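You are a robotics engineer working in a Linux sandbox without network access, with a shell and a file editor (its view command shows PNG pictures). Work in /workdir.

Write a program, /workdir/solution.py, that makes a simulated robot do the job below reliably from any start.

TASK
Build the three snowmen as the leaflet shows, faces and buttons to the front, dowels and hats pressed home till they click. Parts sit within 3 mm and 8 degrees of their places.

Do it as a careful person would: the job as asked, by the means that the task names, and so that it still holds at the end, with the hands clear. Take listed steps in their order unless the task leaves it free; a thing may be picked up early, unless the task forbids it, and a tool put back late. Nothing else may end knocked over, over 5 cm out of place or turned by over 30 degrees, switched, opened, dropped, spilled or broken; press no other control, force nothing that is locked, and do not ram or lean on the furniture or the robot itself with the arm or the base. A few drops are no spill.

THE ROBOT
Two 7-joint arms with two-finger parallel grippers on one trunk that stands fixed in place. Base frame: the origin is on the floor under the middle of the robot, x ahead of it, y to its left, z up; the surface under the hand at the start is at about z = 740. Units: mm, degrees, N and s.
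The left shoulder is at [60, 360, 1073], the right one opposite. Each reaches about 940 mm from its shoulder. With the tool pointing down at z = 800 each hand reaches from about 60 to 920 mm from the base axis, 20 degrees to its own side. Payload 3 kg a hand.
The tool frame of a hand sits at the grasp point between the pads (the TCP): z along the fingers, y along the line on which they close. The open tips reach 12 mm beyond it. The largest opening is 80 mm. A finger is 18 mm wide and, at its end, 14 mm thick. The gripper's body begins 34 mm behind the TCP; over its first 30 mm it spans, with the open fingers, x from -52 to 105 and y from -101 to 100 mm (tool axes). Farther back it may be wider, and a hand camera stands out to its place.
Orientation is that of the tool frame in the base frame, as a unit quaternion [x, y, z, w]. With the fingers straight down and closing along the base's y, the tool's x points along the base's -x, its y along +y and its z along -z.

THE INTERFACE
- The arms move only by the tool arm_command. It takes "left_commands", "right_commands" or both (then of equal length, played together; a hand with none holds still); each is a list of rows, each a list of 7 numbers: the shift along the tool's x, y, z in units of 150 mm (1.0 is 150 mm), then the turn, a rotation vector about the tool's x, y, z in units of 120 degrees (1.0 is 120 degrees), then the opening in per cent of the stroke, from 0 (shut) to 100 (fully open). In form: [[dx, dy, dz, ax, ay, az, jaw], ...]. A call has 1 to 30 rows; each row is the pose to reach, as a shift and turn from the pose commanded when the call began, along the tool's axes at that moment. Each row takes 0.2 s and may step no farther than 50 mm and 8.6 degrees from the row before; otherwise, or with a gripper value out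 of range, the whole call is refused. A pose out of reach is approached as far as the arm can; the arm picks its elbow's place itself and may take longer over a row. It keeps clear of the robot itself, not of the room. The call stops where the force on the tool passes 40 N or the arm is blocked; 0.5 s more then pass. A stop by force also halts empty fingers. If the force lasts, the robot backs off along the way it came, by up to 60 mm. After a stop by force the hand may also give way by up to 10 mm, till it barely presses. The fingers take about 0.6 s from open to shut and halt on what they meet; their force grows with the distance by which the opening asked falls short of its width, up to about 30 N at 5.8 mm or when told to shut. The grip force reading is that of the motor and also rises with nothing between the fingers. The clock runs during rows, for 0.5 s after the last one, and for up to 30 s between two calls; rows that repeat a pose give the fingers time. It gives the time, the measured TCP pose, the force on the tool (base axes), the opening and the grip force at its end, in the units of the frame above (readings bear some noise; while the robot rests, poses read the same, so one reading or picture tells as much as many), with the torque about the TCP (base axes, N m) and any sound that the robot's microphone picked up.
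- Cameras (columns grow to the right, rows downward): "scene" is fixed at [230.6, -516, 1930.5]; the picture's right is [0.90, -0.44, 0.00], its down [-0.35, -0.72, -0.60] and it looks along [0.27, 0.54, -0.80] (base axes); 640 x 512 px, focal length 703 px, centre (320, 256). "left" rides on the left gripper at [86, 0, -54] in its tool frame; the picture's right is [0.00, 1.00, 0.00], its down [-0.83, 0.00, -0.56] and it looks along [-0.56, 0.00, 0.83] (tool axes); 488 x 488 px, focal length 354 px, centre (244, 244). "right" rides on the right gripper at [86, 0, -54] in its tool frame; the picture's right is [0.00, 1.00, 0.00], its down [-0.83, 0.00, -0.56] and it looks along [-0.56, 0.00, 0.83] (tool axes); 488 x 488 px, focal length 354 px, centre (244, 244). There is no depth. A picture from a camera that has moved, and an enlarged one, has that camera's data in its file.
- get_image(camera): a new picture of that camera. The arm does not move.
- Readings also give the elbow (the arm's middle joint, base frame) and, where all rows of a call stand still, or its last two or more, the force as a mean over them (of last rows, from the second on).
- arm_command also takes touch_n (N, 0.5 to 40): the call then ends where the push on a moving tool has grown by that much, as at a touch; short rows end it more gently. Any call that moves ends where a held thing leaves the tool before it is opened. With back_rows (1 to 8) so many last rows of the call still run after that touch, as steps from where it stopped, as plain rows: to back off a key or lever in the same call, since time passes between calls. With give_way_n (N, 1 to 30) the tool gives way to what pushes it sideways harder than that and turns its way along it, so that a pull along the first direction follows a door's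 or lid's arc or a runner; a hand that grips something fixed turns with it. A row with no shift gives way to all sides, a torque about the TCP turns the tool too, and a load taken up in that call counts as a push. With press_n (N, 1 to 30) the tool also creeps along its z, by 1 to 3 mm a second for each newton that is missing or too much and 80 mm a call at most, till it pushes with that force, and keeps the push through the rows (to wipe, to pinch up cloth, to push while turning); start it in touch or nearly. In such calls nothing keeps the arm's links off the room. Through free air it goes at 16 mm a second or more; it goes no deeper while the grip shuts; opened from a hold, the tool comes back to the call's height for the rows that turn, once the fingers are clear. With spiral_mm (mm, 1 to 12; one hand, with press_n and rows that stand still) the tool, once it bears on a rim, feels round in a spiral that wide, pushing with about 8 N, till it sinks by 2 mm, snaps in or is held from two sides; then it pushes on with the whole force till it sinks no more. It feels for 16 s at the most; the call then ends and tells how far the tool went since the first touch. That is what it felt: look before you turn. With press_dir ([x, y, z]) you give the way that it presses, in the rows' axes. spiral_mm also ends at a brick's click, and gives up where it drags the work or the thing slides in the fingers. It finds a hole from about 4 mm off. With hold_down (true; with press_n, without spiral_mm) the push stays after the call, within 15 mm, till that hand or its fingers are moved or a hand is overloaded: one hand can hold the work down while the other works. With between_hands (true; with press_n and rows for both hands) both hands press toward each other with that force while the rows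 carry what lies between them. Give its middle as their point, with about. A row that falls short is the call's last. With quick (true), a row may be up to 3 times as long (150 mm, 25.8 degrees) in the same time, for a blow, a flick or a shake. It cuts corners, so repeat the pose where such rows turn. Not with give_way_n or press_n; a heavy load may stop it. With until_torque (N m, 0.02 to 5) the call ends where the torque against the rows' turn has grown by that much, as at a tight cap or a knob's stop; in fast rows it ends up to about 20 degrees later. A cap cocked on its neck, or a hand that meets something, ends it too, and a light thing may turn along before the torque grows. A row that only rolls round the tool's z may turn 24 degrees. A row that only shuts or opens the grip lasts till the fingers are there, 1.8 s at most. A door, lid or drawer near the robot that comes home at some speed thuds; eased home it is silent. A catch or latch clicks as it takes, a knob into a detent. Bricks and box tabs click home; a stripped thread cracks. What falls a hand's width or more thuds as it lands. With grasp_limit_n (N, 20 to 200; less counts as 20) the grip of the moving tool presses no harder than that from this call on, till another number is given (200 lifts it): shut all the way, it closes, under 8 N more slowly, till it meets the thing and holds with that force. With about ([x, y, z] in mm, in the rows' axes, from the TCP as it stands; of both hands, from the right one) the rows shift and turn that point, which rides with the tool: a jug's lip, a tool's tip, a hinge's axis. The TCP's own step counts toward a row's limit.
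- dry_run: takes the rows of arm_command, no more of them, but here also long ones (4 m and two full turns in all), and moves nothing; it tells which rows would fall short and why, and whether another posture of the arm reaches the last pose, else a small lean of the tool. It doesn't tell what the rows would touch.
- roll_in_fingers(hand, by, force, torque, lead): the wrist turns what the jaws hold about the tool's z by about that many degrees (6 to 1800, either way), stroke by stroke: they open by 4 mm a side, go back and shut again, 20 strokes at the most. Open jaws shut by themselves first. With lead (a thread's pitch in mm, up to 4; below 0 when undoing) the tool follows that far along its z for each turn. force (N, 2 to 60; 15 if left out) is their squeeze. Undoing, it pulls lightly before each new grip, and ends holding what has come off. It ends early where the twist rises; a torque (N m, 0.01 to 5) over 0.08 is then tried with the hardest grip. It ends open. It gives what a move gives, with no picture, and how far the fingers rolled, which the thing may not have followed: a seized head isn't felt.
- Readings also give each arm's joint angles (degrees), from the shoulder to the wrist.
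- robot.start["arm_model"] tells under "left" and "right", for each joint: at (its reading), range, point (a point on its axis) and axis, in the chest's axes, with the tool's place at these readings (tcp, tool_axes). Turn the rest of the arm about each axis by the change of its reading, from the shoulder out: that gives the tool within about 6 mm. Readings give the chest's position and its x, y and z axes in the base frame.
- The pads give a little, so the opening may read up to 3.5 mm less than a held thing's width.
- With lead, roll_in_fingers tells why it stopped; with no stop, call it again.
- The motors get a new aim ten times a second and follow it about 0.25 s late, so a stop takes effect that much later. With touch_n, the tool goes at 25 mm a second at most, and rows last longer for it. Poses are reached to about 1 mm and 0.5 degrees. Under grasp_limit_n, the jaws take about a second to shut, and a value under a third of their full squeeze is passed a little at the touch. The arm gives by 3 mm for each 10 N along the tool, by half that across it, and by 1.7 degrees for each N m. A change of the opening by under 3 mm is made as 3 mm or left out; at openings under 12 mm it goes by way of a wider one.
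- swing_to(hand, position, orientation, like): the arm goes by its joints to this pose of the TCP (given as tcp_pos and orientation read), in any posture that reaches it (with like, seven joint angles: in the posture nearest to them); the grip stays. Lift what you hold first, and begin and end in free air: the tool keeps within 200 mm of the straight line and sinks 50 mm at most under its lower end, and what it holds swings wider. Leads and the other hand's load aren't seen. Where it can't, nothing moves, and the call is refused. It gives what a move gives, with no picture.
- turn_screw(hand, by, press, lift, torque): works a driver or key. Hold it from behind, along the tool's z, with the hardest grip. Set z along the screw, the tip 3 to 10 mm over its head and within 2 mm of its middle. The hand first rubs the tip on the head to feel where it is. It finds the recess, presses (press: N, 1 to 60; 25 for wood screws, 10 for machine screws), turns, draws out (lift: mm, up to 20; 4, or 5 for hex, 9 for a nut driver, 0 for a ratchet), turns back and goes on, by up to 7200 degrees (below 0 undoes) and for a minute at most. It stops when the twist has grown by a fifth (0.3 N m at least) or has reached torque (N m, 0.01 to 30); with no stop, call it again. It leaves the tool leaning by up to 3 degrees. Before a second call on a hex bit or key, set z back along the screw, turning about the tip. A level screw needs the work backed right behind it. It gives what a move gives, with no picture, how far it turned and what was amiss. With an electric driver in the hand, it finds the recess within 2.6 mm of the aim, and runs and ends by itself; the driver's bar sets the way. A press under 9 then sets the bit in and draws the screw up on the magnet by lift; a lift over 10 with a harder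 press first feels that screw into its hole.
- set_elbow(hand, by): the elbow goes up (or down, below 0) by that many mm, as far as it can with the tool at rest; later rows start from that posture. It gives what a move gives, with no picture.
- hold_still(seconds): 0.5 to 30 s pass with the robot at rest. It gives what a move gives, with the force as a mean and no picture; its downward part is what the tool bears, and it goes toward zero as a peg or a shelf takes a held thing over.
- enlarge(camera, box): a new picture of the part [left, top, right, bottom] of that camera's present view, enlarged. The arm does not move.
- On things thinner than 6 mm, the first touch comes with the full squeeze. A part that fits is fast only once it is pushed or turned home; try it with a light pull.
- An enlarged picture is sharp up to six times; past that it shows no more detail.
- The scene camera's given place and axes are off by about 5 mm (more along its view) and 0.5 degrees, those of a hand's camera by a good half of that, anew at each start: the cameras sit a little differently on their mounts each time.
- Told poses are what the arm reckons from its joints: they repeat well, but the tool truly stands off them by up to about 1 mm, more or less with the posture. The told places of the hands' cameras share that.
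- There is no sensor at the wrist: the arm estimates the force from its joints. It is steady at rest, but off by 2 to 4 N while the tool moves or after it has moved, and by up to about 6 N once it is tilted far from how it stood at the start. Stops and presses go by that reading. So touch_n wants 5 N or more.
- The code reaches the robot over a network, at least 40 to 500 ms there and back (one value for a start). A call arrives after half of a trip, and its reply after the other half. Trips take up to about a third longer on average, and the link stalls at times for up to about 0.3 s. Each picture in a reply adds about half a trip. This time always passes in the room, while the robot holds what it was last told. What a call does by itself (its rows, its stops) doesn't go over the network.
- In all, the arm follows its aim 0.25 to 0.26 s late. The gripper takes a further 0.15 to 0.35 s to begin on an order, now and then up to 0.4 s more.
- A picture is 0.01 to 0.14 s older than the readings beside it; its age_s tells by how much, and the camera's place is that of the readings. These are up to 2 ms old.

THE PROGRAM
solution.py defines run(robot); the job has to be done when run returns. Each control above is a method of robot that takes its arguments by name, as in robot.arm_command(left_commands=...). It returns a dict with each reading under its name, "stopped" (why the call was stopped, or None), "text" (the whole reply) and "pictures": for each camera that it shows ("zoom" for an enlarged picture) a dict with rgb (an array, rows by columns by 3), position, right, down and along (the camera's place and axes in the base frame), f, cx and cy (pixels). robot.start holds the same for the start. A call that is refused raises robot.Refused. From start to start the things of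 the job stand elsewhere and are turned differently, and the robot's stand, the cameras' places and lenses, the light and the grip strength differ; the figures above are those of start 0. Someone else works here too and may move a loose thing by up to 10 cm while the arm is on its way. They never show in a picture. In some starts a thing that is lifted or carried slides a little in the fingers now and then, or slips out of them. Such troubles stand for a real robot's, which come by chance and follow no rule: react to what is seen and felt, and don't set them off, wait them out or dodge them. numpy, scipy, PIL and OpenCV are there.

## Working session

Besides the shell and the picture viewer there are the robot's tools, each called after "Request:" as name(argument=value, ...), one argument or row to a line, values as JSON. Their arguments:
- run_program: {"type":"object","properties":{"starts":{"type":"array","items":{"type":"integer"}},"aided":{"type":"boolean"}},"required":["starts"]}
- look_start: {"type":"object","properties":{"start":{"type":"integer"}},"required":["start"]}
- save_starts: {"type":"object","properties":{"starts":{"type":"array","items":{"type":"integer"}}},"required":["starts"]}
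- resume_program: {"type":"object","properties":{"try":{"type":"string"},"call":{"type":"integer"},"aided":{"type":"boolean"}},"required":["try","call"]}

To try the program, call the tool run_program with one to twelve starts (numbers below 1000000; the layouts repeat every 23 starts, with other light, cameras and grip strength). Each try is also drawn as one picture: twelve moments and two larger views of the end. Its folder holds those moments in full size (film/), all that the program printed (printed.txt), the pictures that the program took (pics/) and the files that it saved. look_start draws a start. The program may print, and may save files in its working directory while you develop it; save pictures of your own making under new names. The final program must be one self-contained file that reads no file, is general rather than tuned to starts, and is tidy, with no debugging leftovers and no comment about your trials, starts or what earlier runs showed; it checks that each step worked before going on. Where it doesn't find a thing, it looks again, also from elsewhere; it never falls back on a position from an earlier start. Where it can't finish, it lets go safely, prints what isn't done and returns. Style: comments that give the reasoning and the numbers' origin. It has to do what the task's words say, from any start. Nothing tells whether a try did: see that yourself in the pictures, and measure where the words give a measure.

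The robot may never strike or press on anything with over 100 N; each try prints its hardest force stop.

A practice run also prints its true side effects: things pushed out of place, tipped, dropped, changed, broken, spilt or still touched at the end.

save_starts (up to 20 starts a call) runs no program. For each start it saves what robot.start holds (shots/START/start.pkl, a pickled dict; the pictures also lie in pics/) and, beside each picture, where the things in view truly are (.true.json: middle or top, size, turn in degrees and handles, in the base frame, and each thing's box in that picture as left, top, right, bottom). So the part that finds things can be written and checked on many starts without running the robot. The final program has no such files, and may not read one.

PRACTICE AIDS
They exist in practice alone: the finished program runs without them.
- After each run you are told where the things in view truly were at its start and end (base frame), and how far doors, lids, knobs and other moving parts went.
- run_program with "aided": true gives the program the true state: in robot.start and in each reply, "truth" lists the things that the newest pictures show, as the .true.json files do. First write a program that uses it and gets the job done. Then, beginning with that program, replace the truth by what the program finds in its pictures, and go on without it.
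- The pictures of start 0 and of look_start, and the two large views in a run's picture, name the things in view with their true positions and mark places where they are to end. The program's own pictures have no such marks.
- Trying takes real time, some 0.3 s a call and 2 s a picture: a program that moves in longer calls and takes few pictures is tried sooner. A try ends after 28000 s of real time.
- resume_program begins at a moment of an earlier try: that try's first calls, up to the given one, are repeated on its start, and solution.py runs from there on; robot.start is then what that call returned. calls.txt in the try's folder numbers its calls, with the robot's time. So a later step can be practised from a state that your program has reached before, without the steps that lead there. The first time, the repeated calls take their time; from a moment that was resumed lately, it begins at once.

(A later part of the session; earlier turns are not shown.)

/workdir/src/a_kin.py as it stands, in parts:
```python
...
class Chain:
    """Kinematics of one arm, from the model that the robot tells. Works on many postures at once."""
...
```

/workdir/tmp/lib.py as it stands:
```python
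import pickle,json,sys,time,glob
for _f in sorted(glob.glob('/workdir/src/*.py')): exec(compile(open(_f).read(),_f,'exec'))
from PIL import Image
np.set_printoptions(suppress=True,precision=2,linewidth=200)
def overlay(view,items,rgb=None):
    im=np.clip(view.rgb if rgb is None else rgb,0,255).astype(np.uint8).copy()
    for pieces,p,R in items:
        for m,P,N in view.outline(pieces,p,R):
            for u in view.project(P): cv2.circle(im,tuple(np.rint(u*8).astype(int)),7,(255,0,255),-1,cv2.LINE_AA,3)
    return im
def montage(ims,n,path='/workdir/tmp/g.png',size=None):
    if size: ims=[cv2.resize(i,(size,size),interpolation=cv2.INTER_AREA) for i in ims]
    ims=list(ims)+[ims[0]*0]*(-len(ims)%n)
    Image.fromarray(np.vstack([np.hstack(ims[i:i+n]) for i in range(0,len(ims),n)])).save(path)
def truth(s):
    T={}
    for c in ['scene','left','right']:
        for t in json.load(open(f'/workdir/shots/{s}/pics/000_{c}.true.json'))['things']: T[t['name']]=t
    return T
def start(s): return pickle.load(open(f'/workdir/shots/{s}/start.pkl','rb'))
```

View /workdir/start0/pics/000_scene.png

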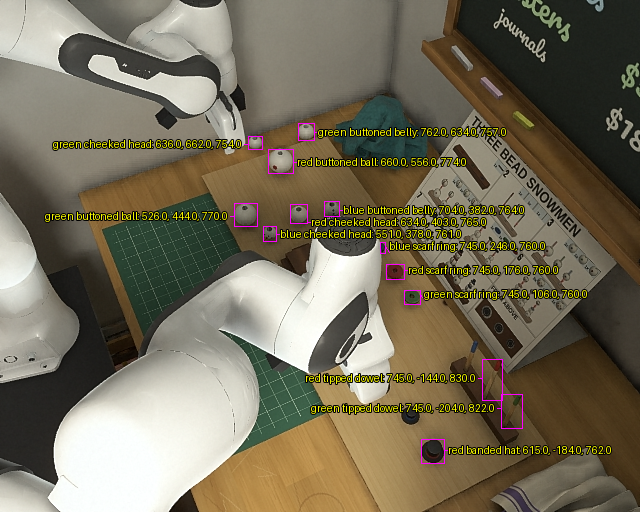

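```bash
cd /workdir && cat tmp/cal.py exp/e3.py tmp/t2.py && cat shots/0/pics/000_left.true.json | head -c 2500; ls shots/0 shots/0/pics
```

```text
import numpy as np,pickle,cv2
from scipy.spatial.transform import Rotation
from scipy.optimize import least_squares
np.set_printoptions(suppress=True,precision=2,linewidth=200)
L=pickle.load(open('runs/007_start0/log.pkl','rb'))
obs=[]
for l in L[:10]:
    x=np.log(cv2.GaussianBlur(l['rgb'].astype(np.float32),(0,0),.8)+4);a=x[...,0]-x[...,1];b=x[...,2]-x[...,1]
    Rc=np.array([l['right'],l['down'],l['along']]).T
    for k,m in enumerate([(b>-.05)&(a<.05),(a<.05)&(b<-.25),(a>.55)&(b>-.25)]):
        S=np.array([595,176+80*(k-1),774.]);d=Rc.T@(S-l['position']);u=d[:2]/d[2]*l['f']+[l['cx'],l['cy']]
        cs,_=cv2.findContours(m.astype(np.uint8),cv2.RETR_EXTERNAL,cv2.CHAIN_APPROX_NONE)
        cs=[c[:,0]+.5 for c in cs if len(c)>60 and np.linalg.norm(c[:,0].mean(0)-u)<25 and c.min()>1 and c.max()<486]
        if not cs: print('none',k);continue
        D=np.c_[(cs[0]-[l['cx'],l['cy']])/l['f'],np.ones(len(cs[0]))]@Rc.T
        P=l['position']+D*((774-l['position'][2])/D[:,2])[:,None]
        sol=np.linalg.lstsq(np.c_[2*P[:,:2],np.ones(len(P))],(P[:,:2]**2).sum(1),rcond=None)[0]
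        c=np.r_[sol[:2],774];r=np.sqrt(sol[2]+sol[:2]@sol[:2]);d=Rc.T@(c-l['position'])
        obs.append((l['cam'],k,l['position'],Rc,d[:2]/d[2],d[2]));print(l['cam'],k,c,round(r,2),end=' | ')
    print()
for h in ('left','right'):
  for free_f in (0,1):
    O=[o for o in obs if o[0]==h]
    def res(x):
        out=[]
        for _,k,p,Rc,uv,z in O:
            S=x[6:9]+(k-1)*x[9:12];d=Rotation.from_rotvec(x[3:6],degrees=True).as_matrix().T@(Rc.T@(S-p)-x[:3])
            out+=list((d[:2]/d[2]*(1+free_f*x[12]/100)-uv)*z)
        return np.r_[out,x[:3]/3*.2,x[3:6]/.3*.2,x[12]*.01]
    r=least_squares(res,np.r_[np.zeros(6),595,176,774,0,80,0,0]);print(h,r.x,'rms',r.fun[:-7].std().round(2), 'sd',np.sqrt(np.diag(np.linalg.inv(r.jac.T@r.jac)))[:9]*.2)
  print(r.fun[:-7])
def run(robot):
    b=Bot(robot)
    S=np.array([595.,176,774])
    for az,el,d,dy in [(0,56,300,0),(0,80,280,0),(80,60,300,0),(-80,60,300,0),(0,35,330,0),(170,70,280,0)]:
        r=swing(b,'left',*look_pose(S,az,el,d)); b.zoom('left',S,115,'cal')
    extra(r)
    swing(b,'left',[420,420,1000],DOWN)
    for az,el,d,dy in [(0,56,300,0),(45,70,280,0),(90,45,300,0),(20,35,330,0)]:
        swing(b,'right',*look_pose(S,az,el,d)); b.zoom('right',S,115,'cal')
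    swing(b,'right',*look_pose([595,-34,760],0,30,230)); b.zoom('right',[595,-34,760],28,'hat');b.zoom('right',[615,-109,760],28,'hat')
    swing(b,'right',*look_pose([745,106,760],20,35,260)); b.zoom('right',[745,106,760],28,'ring');b.zoom('right',S-[0,82,0],20,'socket')
    swing(b,'right',[745,-84,960],ori(150,0))
    b.zoom('right',[745,-84,820],70,'dowel')
    swing(b,'right',[745,-84,930],ori(180,0))
    b.move('right',[745,-84,862],jaw=40); b.move('right',[745,-84,862]);b.move('right',[745,-84,862],jaw=0)
    b.move('right',[745,-84,940])
    b.move('right',[595,94,920])
    b.zoom('right',[595,94,840],70,'held')
    swing(b,'left',*look_pose([595,94,800],-45,40,330)); b.zoom('left',[595,94,830],80,'side')
    b.move('right',[595,94,888]);b.move('right',[595,94,888])
    b.zoom('right',[595,94,776],20,'held'); b.zoom('left',[595,94,780],20,'side')
    for z in (882,878,874,870,868,866,864,862,860,858,856):
        r=b.move('right',[595,94,z],touch_n=30); extra(r)
        if r['stopped']: break
    b.zoom('left',[595,94,830],80,'side')
    b.move('right',b.pose('right')[0],jaw=60);b.move('right',b.pose('right')[0],jaw=60)
    b.move('right',[595,94,960])
    b.zoom('left',[595,94,830],80,'side')
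    b.save()
exec(open('/workdir/tmp/lib.py').read())
L=pickle.load(open('runs/007_start0/log.pkl','rb'))
mR=np.array([1.6,-.4,5.5,-.06,.04,0]);ims=[]
for i,key,p in [(10,('hat','green'),[595,-34,749]),(11,('hat','blue'),[615,-109,749]),(12,('scarf','green'),[745,106,756])]:
    v=View(L[i],mR);s=SHAPES[key];p=np.array(p,float)-s.low*Z
    t=time.time();q,R,sup=fit(s.pieces,p,np.eye(3),[v],slack=(9,9,.5));print(key,q-p,sup,time.time()-t)
    ims.append(overlay(v,[(s.pieces,q,R)]))
v=View(L[15],mR);s=SHAPES['dowel','blue'];p=np.array([595,94,915.])
q,R,sup=fit(s.pieces,p,np.eye(3),[v,View(L[16],np.array([-2.7,1.7,-2.9,-.12,.51,0]))],reach=10,tilt_slack=5);print(q,R[:,2],sup);ims.append(overlay(v,[(s.pieces,q,R)]))
for run,idx in ((22,(4,6,8,9)),(1,(5,8,9,11))):
  L=pickle.load(open(f'runs/006_start{run}/log.pkl','rb'));T=truth(run)
  for i in idx:
    l=L[i];t=T[l['tag']];w=l['tag'].split();s=SHAPES[w[2],w[0]];v=View(l)
    q,R,sup=fit(s.pieces,np.array(t['centre']),np.eye(3),[v],reach=7);print(l['tag'],q-t['centre'],sup)
    ims.append(overlay(v,[(s.pieces+[Piece(None,[(s.high,BEAD_MOUTH),(s.high+.01,BEAD_MOUTH)])],q,R)]))
montage(ims,4)
{"time_s": 0.0, "things": [{"name": "red buttoned ball", "centre": [660.0, 556.0, 774.0], "size": [55.0, 55.0, 49.0], "yaw": -52.0, "tilt": 0, "foot_top_z": [749.0, 798.0], "box": [310, 252, 362, 302]}, {"name": "red buttoned belly", "centre": [511.0, 280.0, 769.0], "size": [45.0, 45.0, 40.0], "yaw": 79.0, "tilt": 0, "foot_top_z": [749.0, 789.0], "box": [16, 116, 76, 171]}, {"name": "red scarf ring", "centre": [745.0, 176.0, 760.0], "size": [37.0, 35.0, 8.0], "yaw": -90.0, "tilt": 0, "foot_top_z": [756.0, 764.0], "box": [10, 310, 42, 332]}, {"name": "red cheeked head", "centre": [634.0, 403.0, 765.0], "size": [36.0, 47.0, 33.0], "yaw": 162.0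, "tilt": 0, "foot_top_z": [749.0, 782.0], "box": [175, 235, 218, 269]}, {"name": "green buttoned ball", "centre": [526.0, 444.0, 770.0], "size": [47.0, 47.0, 42.0], "yaw": -106.0, "tilt": 0, "foot_top_z": [749.0, 791.0], "box": [206, 133, 259, 187]}, {"name": "green buttoned belly", "centre": [762.0, 634.0, 757.0], "size": [38.0, 38.0, 34.0], "yaw": 167.0, "tilt": 0, "foot_top_z": [740.0, 774.0], "box": [365, 314, 397, 341]}, {"name": "green scarf ring", "centre": [745.0, 106.0, 760.0], "size": [32.0, 31.0, 8.0], "yaw": -90.0, "tilt": 0, "foot_top_z": [756.0, 764.0]}, {"name": "green cheeked head", "centre": [636.0, 662.0, 754.0], "size": [31.0, 42.0, 28.0], "yaw": -156.0, "tilt": 0, "foot_top_z": [740.0, 768.0], "box": [408, 237, 449, 265]}, {"name": "blue buttoned ball", "centre": [681.0, 326.0, 767.0], "size": [39.0, 39.0, 35.0], "yaw": -167.0, "tilt": 0, "foot_top_z": [749.0, 784.0], "box": [115, 270, 151, 304]}, {"name": "blue buttoned belly", "centre": [704.0, 382.0, 764.0], "size": [32.0, 32.0, 29.0], "yaw": -13.0, "tilt": 0, "foot_top_z": [749.0, 778.0], "box": [169, 286, 198, 314]}, {"name": "blue scarf ring", "centre": [745.0, 246.0, 760.0], "size": [29.0, 27.0, 8.0], "yaw": -90.0, "tilt": 0, "foot_top_z": [756.0, 764.0], "box": [69, 312, 93, 330]}, {"name": "blue cheeked head", "centre": [551.0, 378.0, 761.0], "size": [27.0, 38.0, 25.0], "yaw": -53.0, "tilt": 0, "foot_top_z": [749.0, 774.0], "box": [150, 166, 183, 200]}, {"name": "red tipped dowel", "centre": [745.0, -144.0, 830.0], "size": [8.0, 8.0, 155.0], "yaw": -90.0, "tilt": 0, "foot_top_z": [753.0, 908.0]}, {"name": "red banded hat", "centre": [615.0, -184.0, 762.0], "size": [39.0, 37.0, 26.0], "yaw": -90.0, "tilt": 0, "foot_top_z": [749.0, 775.0]}, {"name": "green tipped dowel", "centre": [745.0, -204.0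, 822.0], "size": [8.0, 8.0, 137.0], "yaw": -90.shots/0:
pics
start.pkl

shots/0/pics:
000_left.json
000_left.png
000_left.true.json
000_right.json
000_right.png
000_right.true.json
000_scene.json
000_scene.png
000_scene.true.json
```

```bash
cd /workdir && cat > tmp/t3.py <<'E'
exec(open('/workdir/tmp/lib.py').read())
s=start(0)
for h in('left','right'):
    m=s['arm_model'][h]
    c=Chain(m,s['chest position'],s['chest axes'])
    print(h,c.at,c.low,c.high);print(np.c_[c.points,c.axes]);print(c.tcp)
rows=[]
for k in range(23):
    T=truth(k)
    o=None
    for col,dy in(('red',0),('green',-70),('blue',70)):
        if f'{col} scarf ring' in T: o=np.array(T[f'{col} scarf ring']['centre'])-[145,dy,0]
    st=start(k)
    print(k,o[:2],np.round(st['left_tcp_pos']),np.round(st['right_tcp_pos']),st['chest position'],[(n.split()[0][0]+n.split()[2][:3],*map(int,(np.array(t['centre'])-o*[1,1,0])),int(t['tilt'])) for n,t in T.items() if n.split()[2] in BEADS and (t['centre'][0]-o[0]>170 or t['centre'][1]-o[1]>470 or t['centre'][0]-o[0]<-200)])
E
python3 tmp/t3.py
```

```text
left [-13.09 -13.21   0.82 142.     0.23  51.23 -12.33] [-164.  -99. -164.    6. -164.  -33. -209.] [164.  99. 164. 174. 164. 179. 119.]
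[[  60.17  359.89 1073.1     0.      0.     -1.  ]
 [  60.17  359.89 1073.1    -0.23    0.97    0.  ]
 [ -10.13  343.5  1380.7     0.22    0.05   -0.97]
 [  68.27  360.59 1399.6    -0.21    0.98    0.  ]
 [ 411.19  435.72 1223.3    -0.76   -0.17    0.63]
 [ 411.19  435.72 1223.3    -0.22    0.98    0.  ]
 [ 497.09  454.7  1116.3     0.     -0.      1.  ]]
[ 496.99  454.7  1016.3 ]
right [ 29.09  -4.27   4.76 130.76   0.44  53.48  33.58] [-164.  -99. -164.    6. -164.  -33. -209.] [164.  99. 164. 174. 164. 179. 119.]
[[  60.03 -360.11 1073.1     0.      0.      1.  ]
 [  60.03 -360.11 1073.1    -0.49    0.87    0.  ]
 [  39.43 -371.51 1388.2    -0.07   -0.04    1.  ]
 [ 107.83 -325.72 1394.3    -0.56    0.83   -0.01]
 [ 405.57 -127.48 1232.2     0.67    0.44   -0.59]
 [ 405.57 -127.48 1232.2    -0.55    0.83    0.  ]
 [ 478.88  -78.8  1125.3     0.      0.     -1.  ]]
[ 478.98  -78.8  1025.3 ]
0 [600. 176.] [ 497.  455. 1016.] [ 479.  -78. 1025.] [0.1, -0.1, 1073.1] [('ghea', 36, 486, 754, 0)]
1 [650. 176.] [ 515.  373. 1024.] [ 408.  -44. 1047.] [0.0, 0.1, 1073.0] [('ghea', 231, 218, 753, 67)]
2 [600. 176.] [ 438.  409. 1068.] [ 407.  -46. 1060.] [0.0, 0.0, 1072.9] [('rhea', 175, 253, 765, 0), ('gbel', 175, 360, 766, 0)]
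3 [600. 126.] [ 454.  254. 1006.] [ 606. -184.  997.] [0.0, 0.1, 1072.8] []
4 [650. 126.] [ 450.  349. 1030.] [ 634. -136. 1030.] [-0.0, 0.1, 1073.0] [('gbel', 176, 387, 766, 0), ('bbal', 234, 222, 758, 0)]
5 [650. 176.] [ 415.  375. 1058.] [481. -66. 997.] [-0.0, 0.1, 1073.0] [('bbal', 194, 207, 767, 0), ('bbel', 191, 476, 755, 0)]
6 [650. 226.] [ 391.  457. 1043.] [ 576.    3. 1095.] [0.1, -0.0, 1073.0] [('rhea', 175, 285, 765, 0), ('ghea', 238, 184, 754, 113)]
7 [650. 226.] [ 518.  465. 1087.] [ 410.  -30. 1089.] [0.1, 0.2, 1073.0] [('ghea', 101, 475, 754, 0), ('bbal', 200, 208, 767, 0), ('bbel', 186, 467, 755, 0)]
8 [600. 126.] [ 492.  311. 1067.] [ 645. -131. 1048.] [-0.0, -0.1, 1072.9] [('gbel', 101, 472, 757, 0)]
9 [650. 126.] [ 420.  316. 1038.] [ 578. -122. 1002.] [0.1, 0.0, 1073.1] [('gbel', 180, 413, 766, 0), ('ghea', 142, 486, 754, 0)]
10 [650. 176.] [ 530.  399. 1087.] [ 669. -152. 1089.] [0.2, 0.1, 1072.9] [('rhea', 179, 472, 756, 0), ('bbel', 25, 471, 755, 0)]
11 [600. 126.] [496. 333. 994.] [ 608. -108. 1057.] [0.2, -0.0, 1073.1] [('bbal', 197, 209, 767, 0), ('bbel', 109, 501, 756, 90)]
12 [650. 126.] [ 455.  307. 1083.] [ 608. -154. 1049.] [-0.2, 0.0, 1072.9] [('rhea', 154, 504, 755, 139), ('ghea', 196, 173, 763, 0)]
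13 [650. 126.] [ 558.  354. 1099.] [ 543. -166. 1076.] [0.1, -0.1, 1073.2] [('rbel', -252, 197, 760, 0), ('ghea', 231, 208, 753, 67)]
14 [650. 176.] [ 447.  409. 1037.] [ 480.  -69. 1012.] [-0.1, -0.4, 1073.0] [('gbel', 172, 399, 766, 0), ('bbel', 225, 214, 756, 67)]
15 [600. 126.] [ 524.  445. 1036.] [ 531. -101. 1084.] [0.1, -0.2, 1073.0] [('gbel', 11, 476, 757, 0), ('bbel', 228, 164, 756, 42)]
16 [650. 176.] [491. 457. 999.] [ 542.  -33. 1056.] [0.2, -0.0, 1073.1] []
17 [650. 126.] [ 440.  366. 1082.] [ 654. -181.  995.] [-0.1, -0.1, 1072.9] [('rbal', 84, 486, 767, 90), ('gbel', 186, 391, 766, 0)]
18 [600. 176.] [ 392.  360. 1031.] [ 517.   -7. 1020.] [0.1, 0.0, 1073.0] [('bbel', 128, 474, 755, 0)]
19 [650. 126.] [ 477.  405. 1007.] [479. -74. 995.] [-0.0, 0.0, 1073.0] [('rbel', -233, 422, 762, 41), ('gbel', 28, 472, 757, 0), ('ghea', 181, 363, 763, 0)]
20 [600. 176.] [ 505.  433. 1070.] [ 532.  -91. 1021.] [0.0, 0.1, 1073.1] [('rhea', 175, 180, 765, 0), ('bbel', 182, 252, 764, 0)]
21 [600. 126.] [ 531.  349. 1089.] [ 479.  -76. 1040.] [-0.0, -0.0, 1073.0] [('gbel', 125, 497, 757, 180)]
22 [600. 226.] [ 417.  338. 1093.] [ 590.  -20. 1049.] [0.1, -0.1, 1073.1] [('gbel', 271, 215, 757, 180), ('bbel', 183, 317, 764, 0)]
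```

```bash
cd /workdir && cat > tmp/t4.py <<'E'
exec(open('/workdir/tmp/lib.py').read())
ims=[]
for run in (22,1):
    L=pickle.load(open(f'runs/006_start{run}/log.pkl','rb'))
    ims+=[l['rgb'] for l in L[4:]]
    print(run,[(l['tag'],truth(run)[l['tag']]['tilt']) for l in L[4:]])
montage(ims,6,size=300)
E
python3 tmp/t4.py
```

```text
22 [('red buttoned ball', 0), ('red buttoned belly', 180), ('red cheeked head', 0), ('green buttoned ball', 0), ('green buttoned belly', 180), ('green cheeked head', 0), ('blue buttoned ball', 0), ('blue buttoned belly', 0), ('blue cheeked head', 0)]
1 [('red buttoned ball', 0), ('red buttoned belly', 0), ('red cheeked head', 0), ('green buttoned ball', 180), ('green buttoned belly', 0), ('green cheeked head', 67), ('blue buttoned ball', 0), ('blue buttoned belly', 0), ('blue cheeked head', 0)]
```

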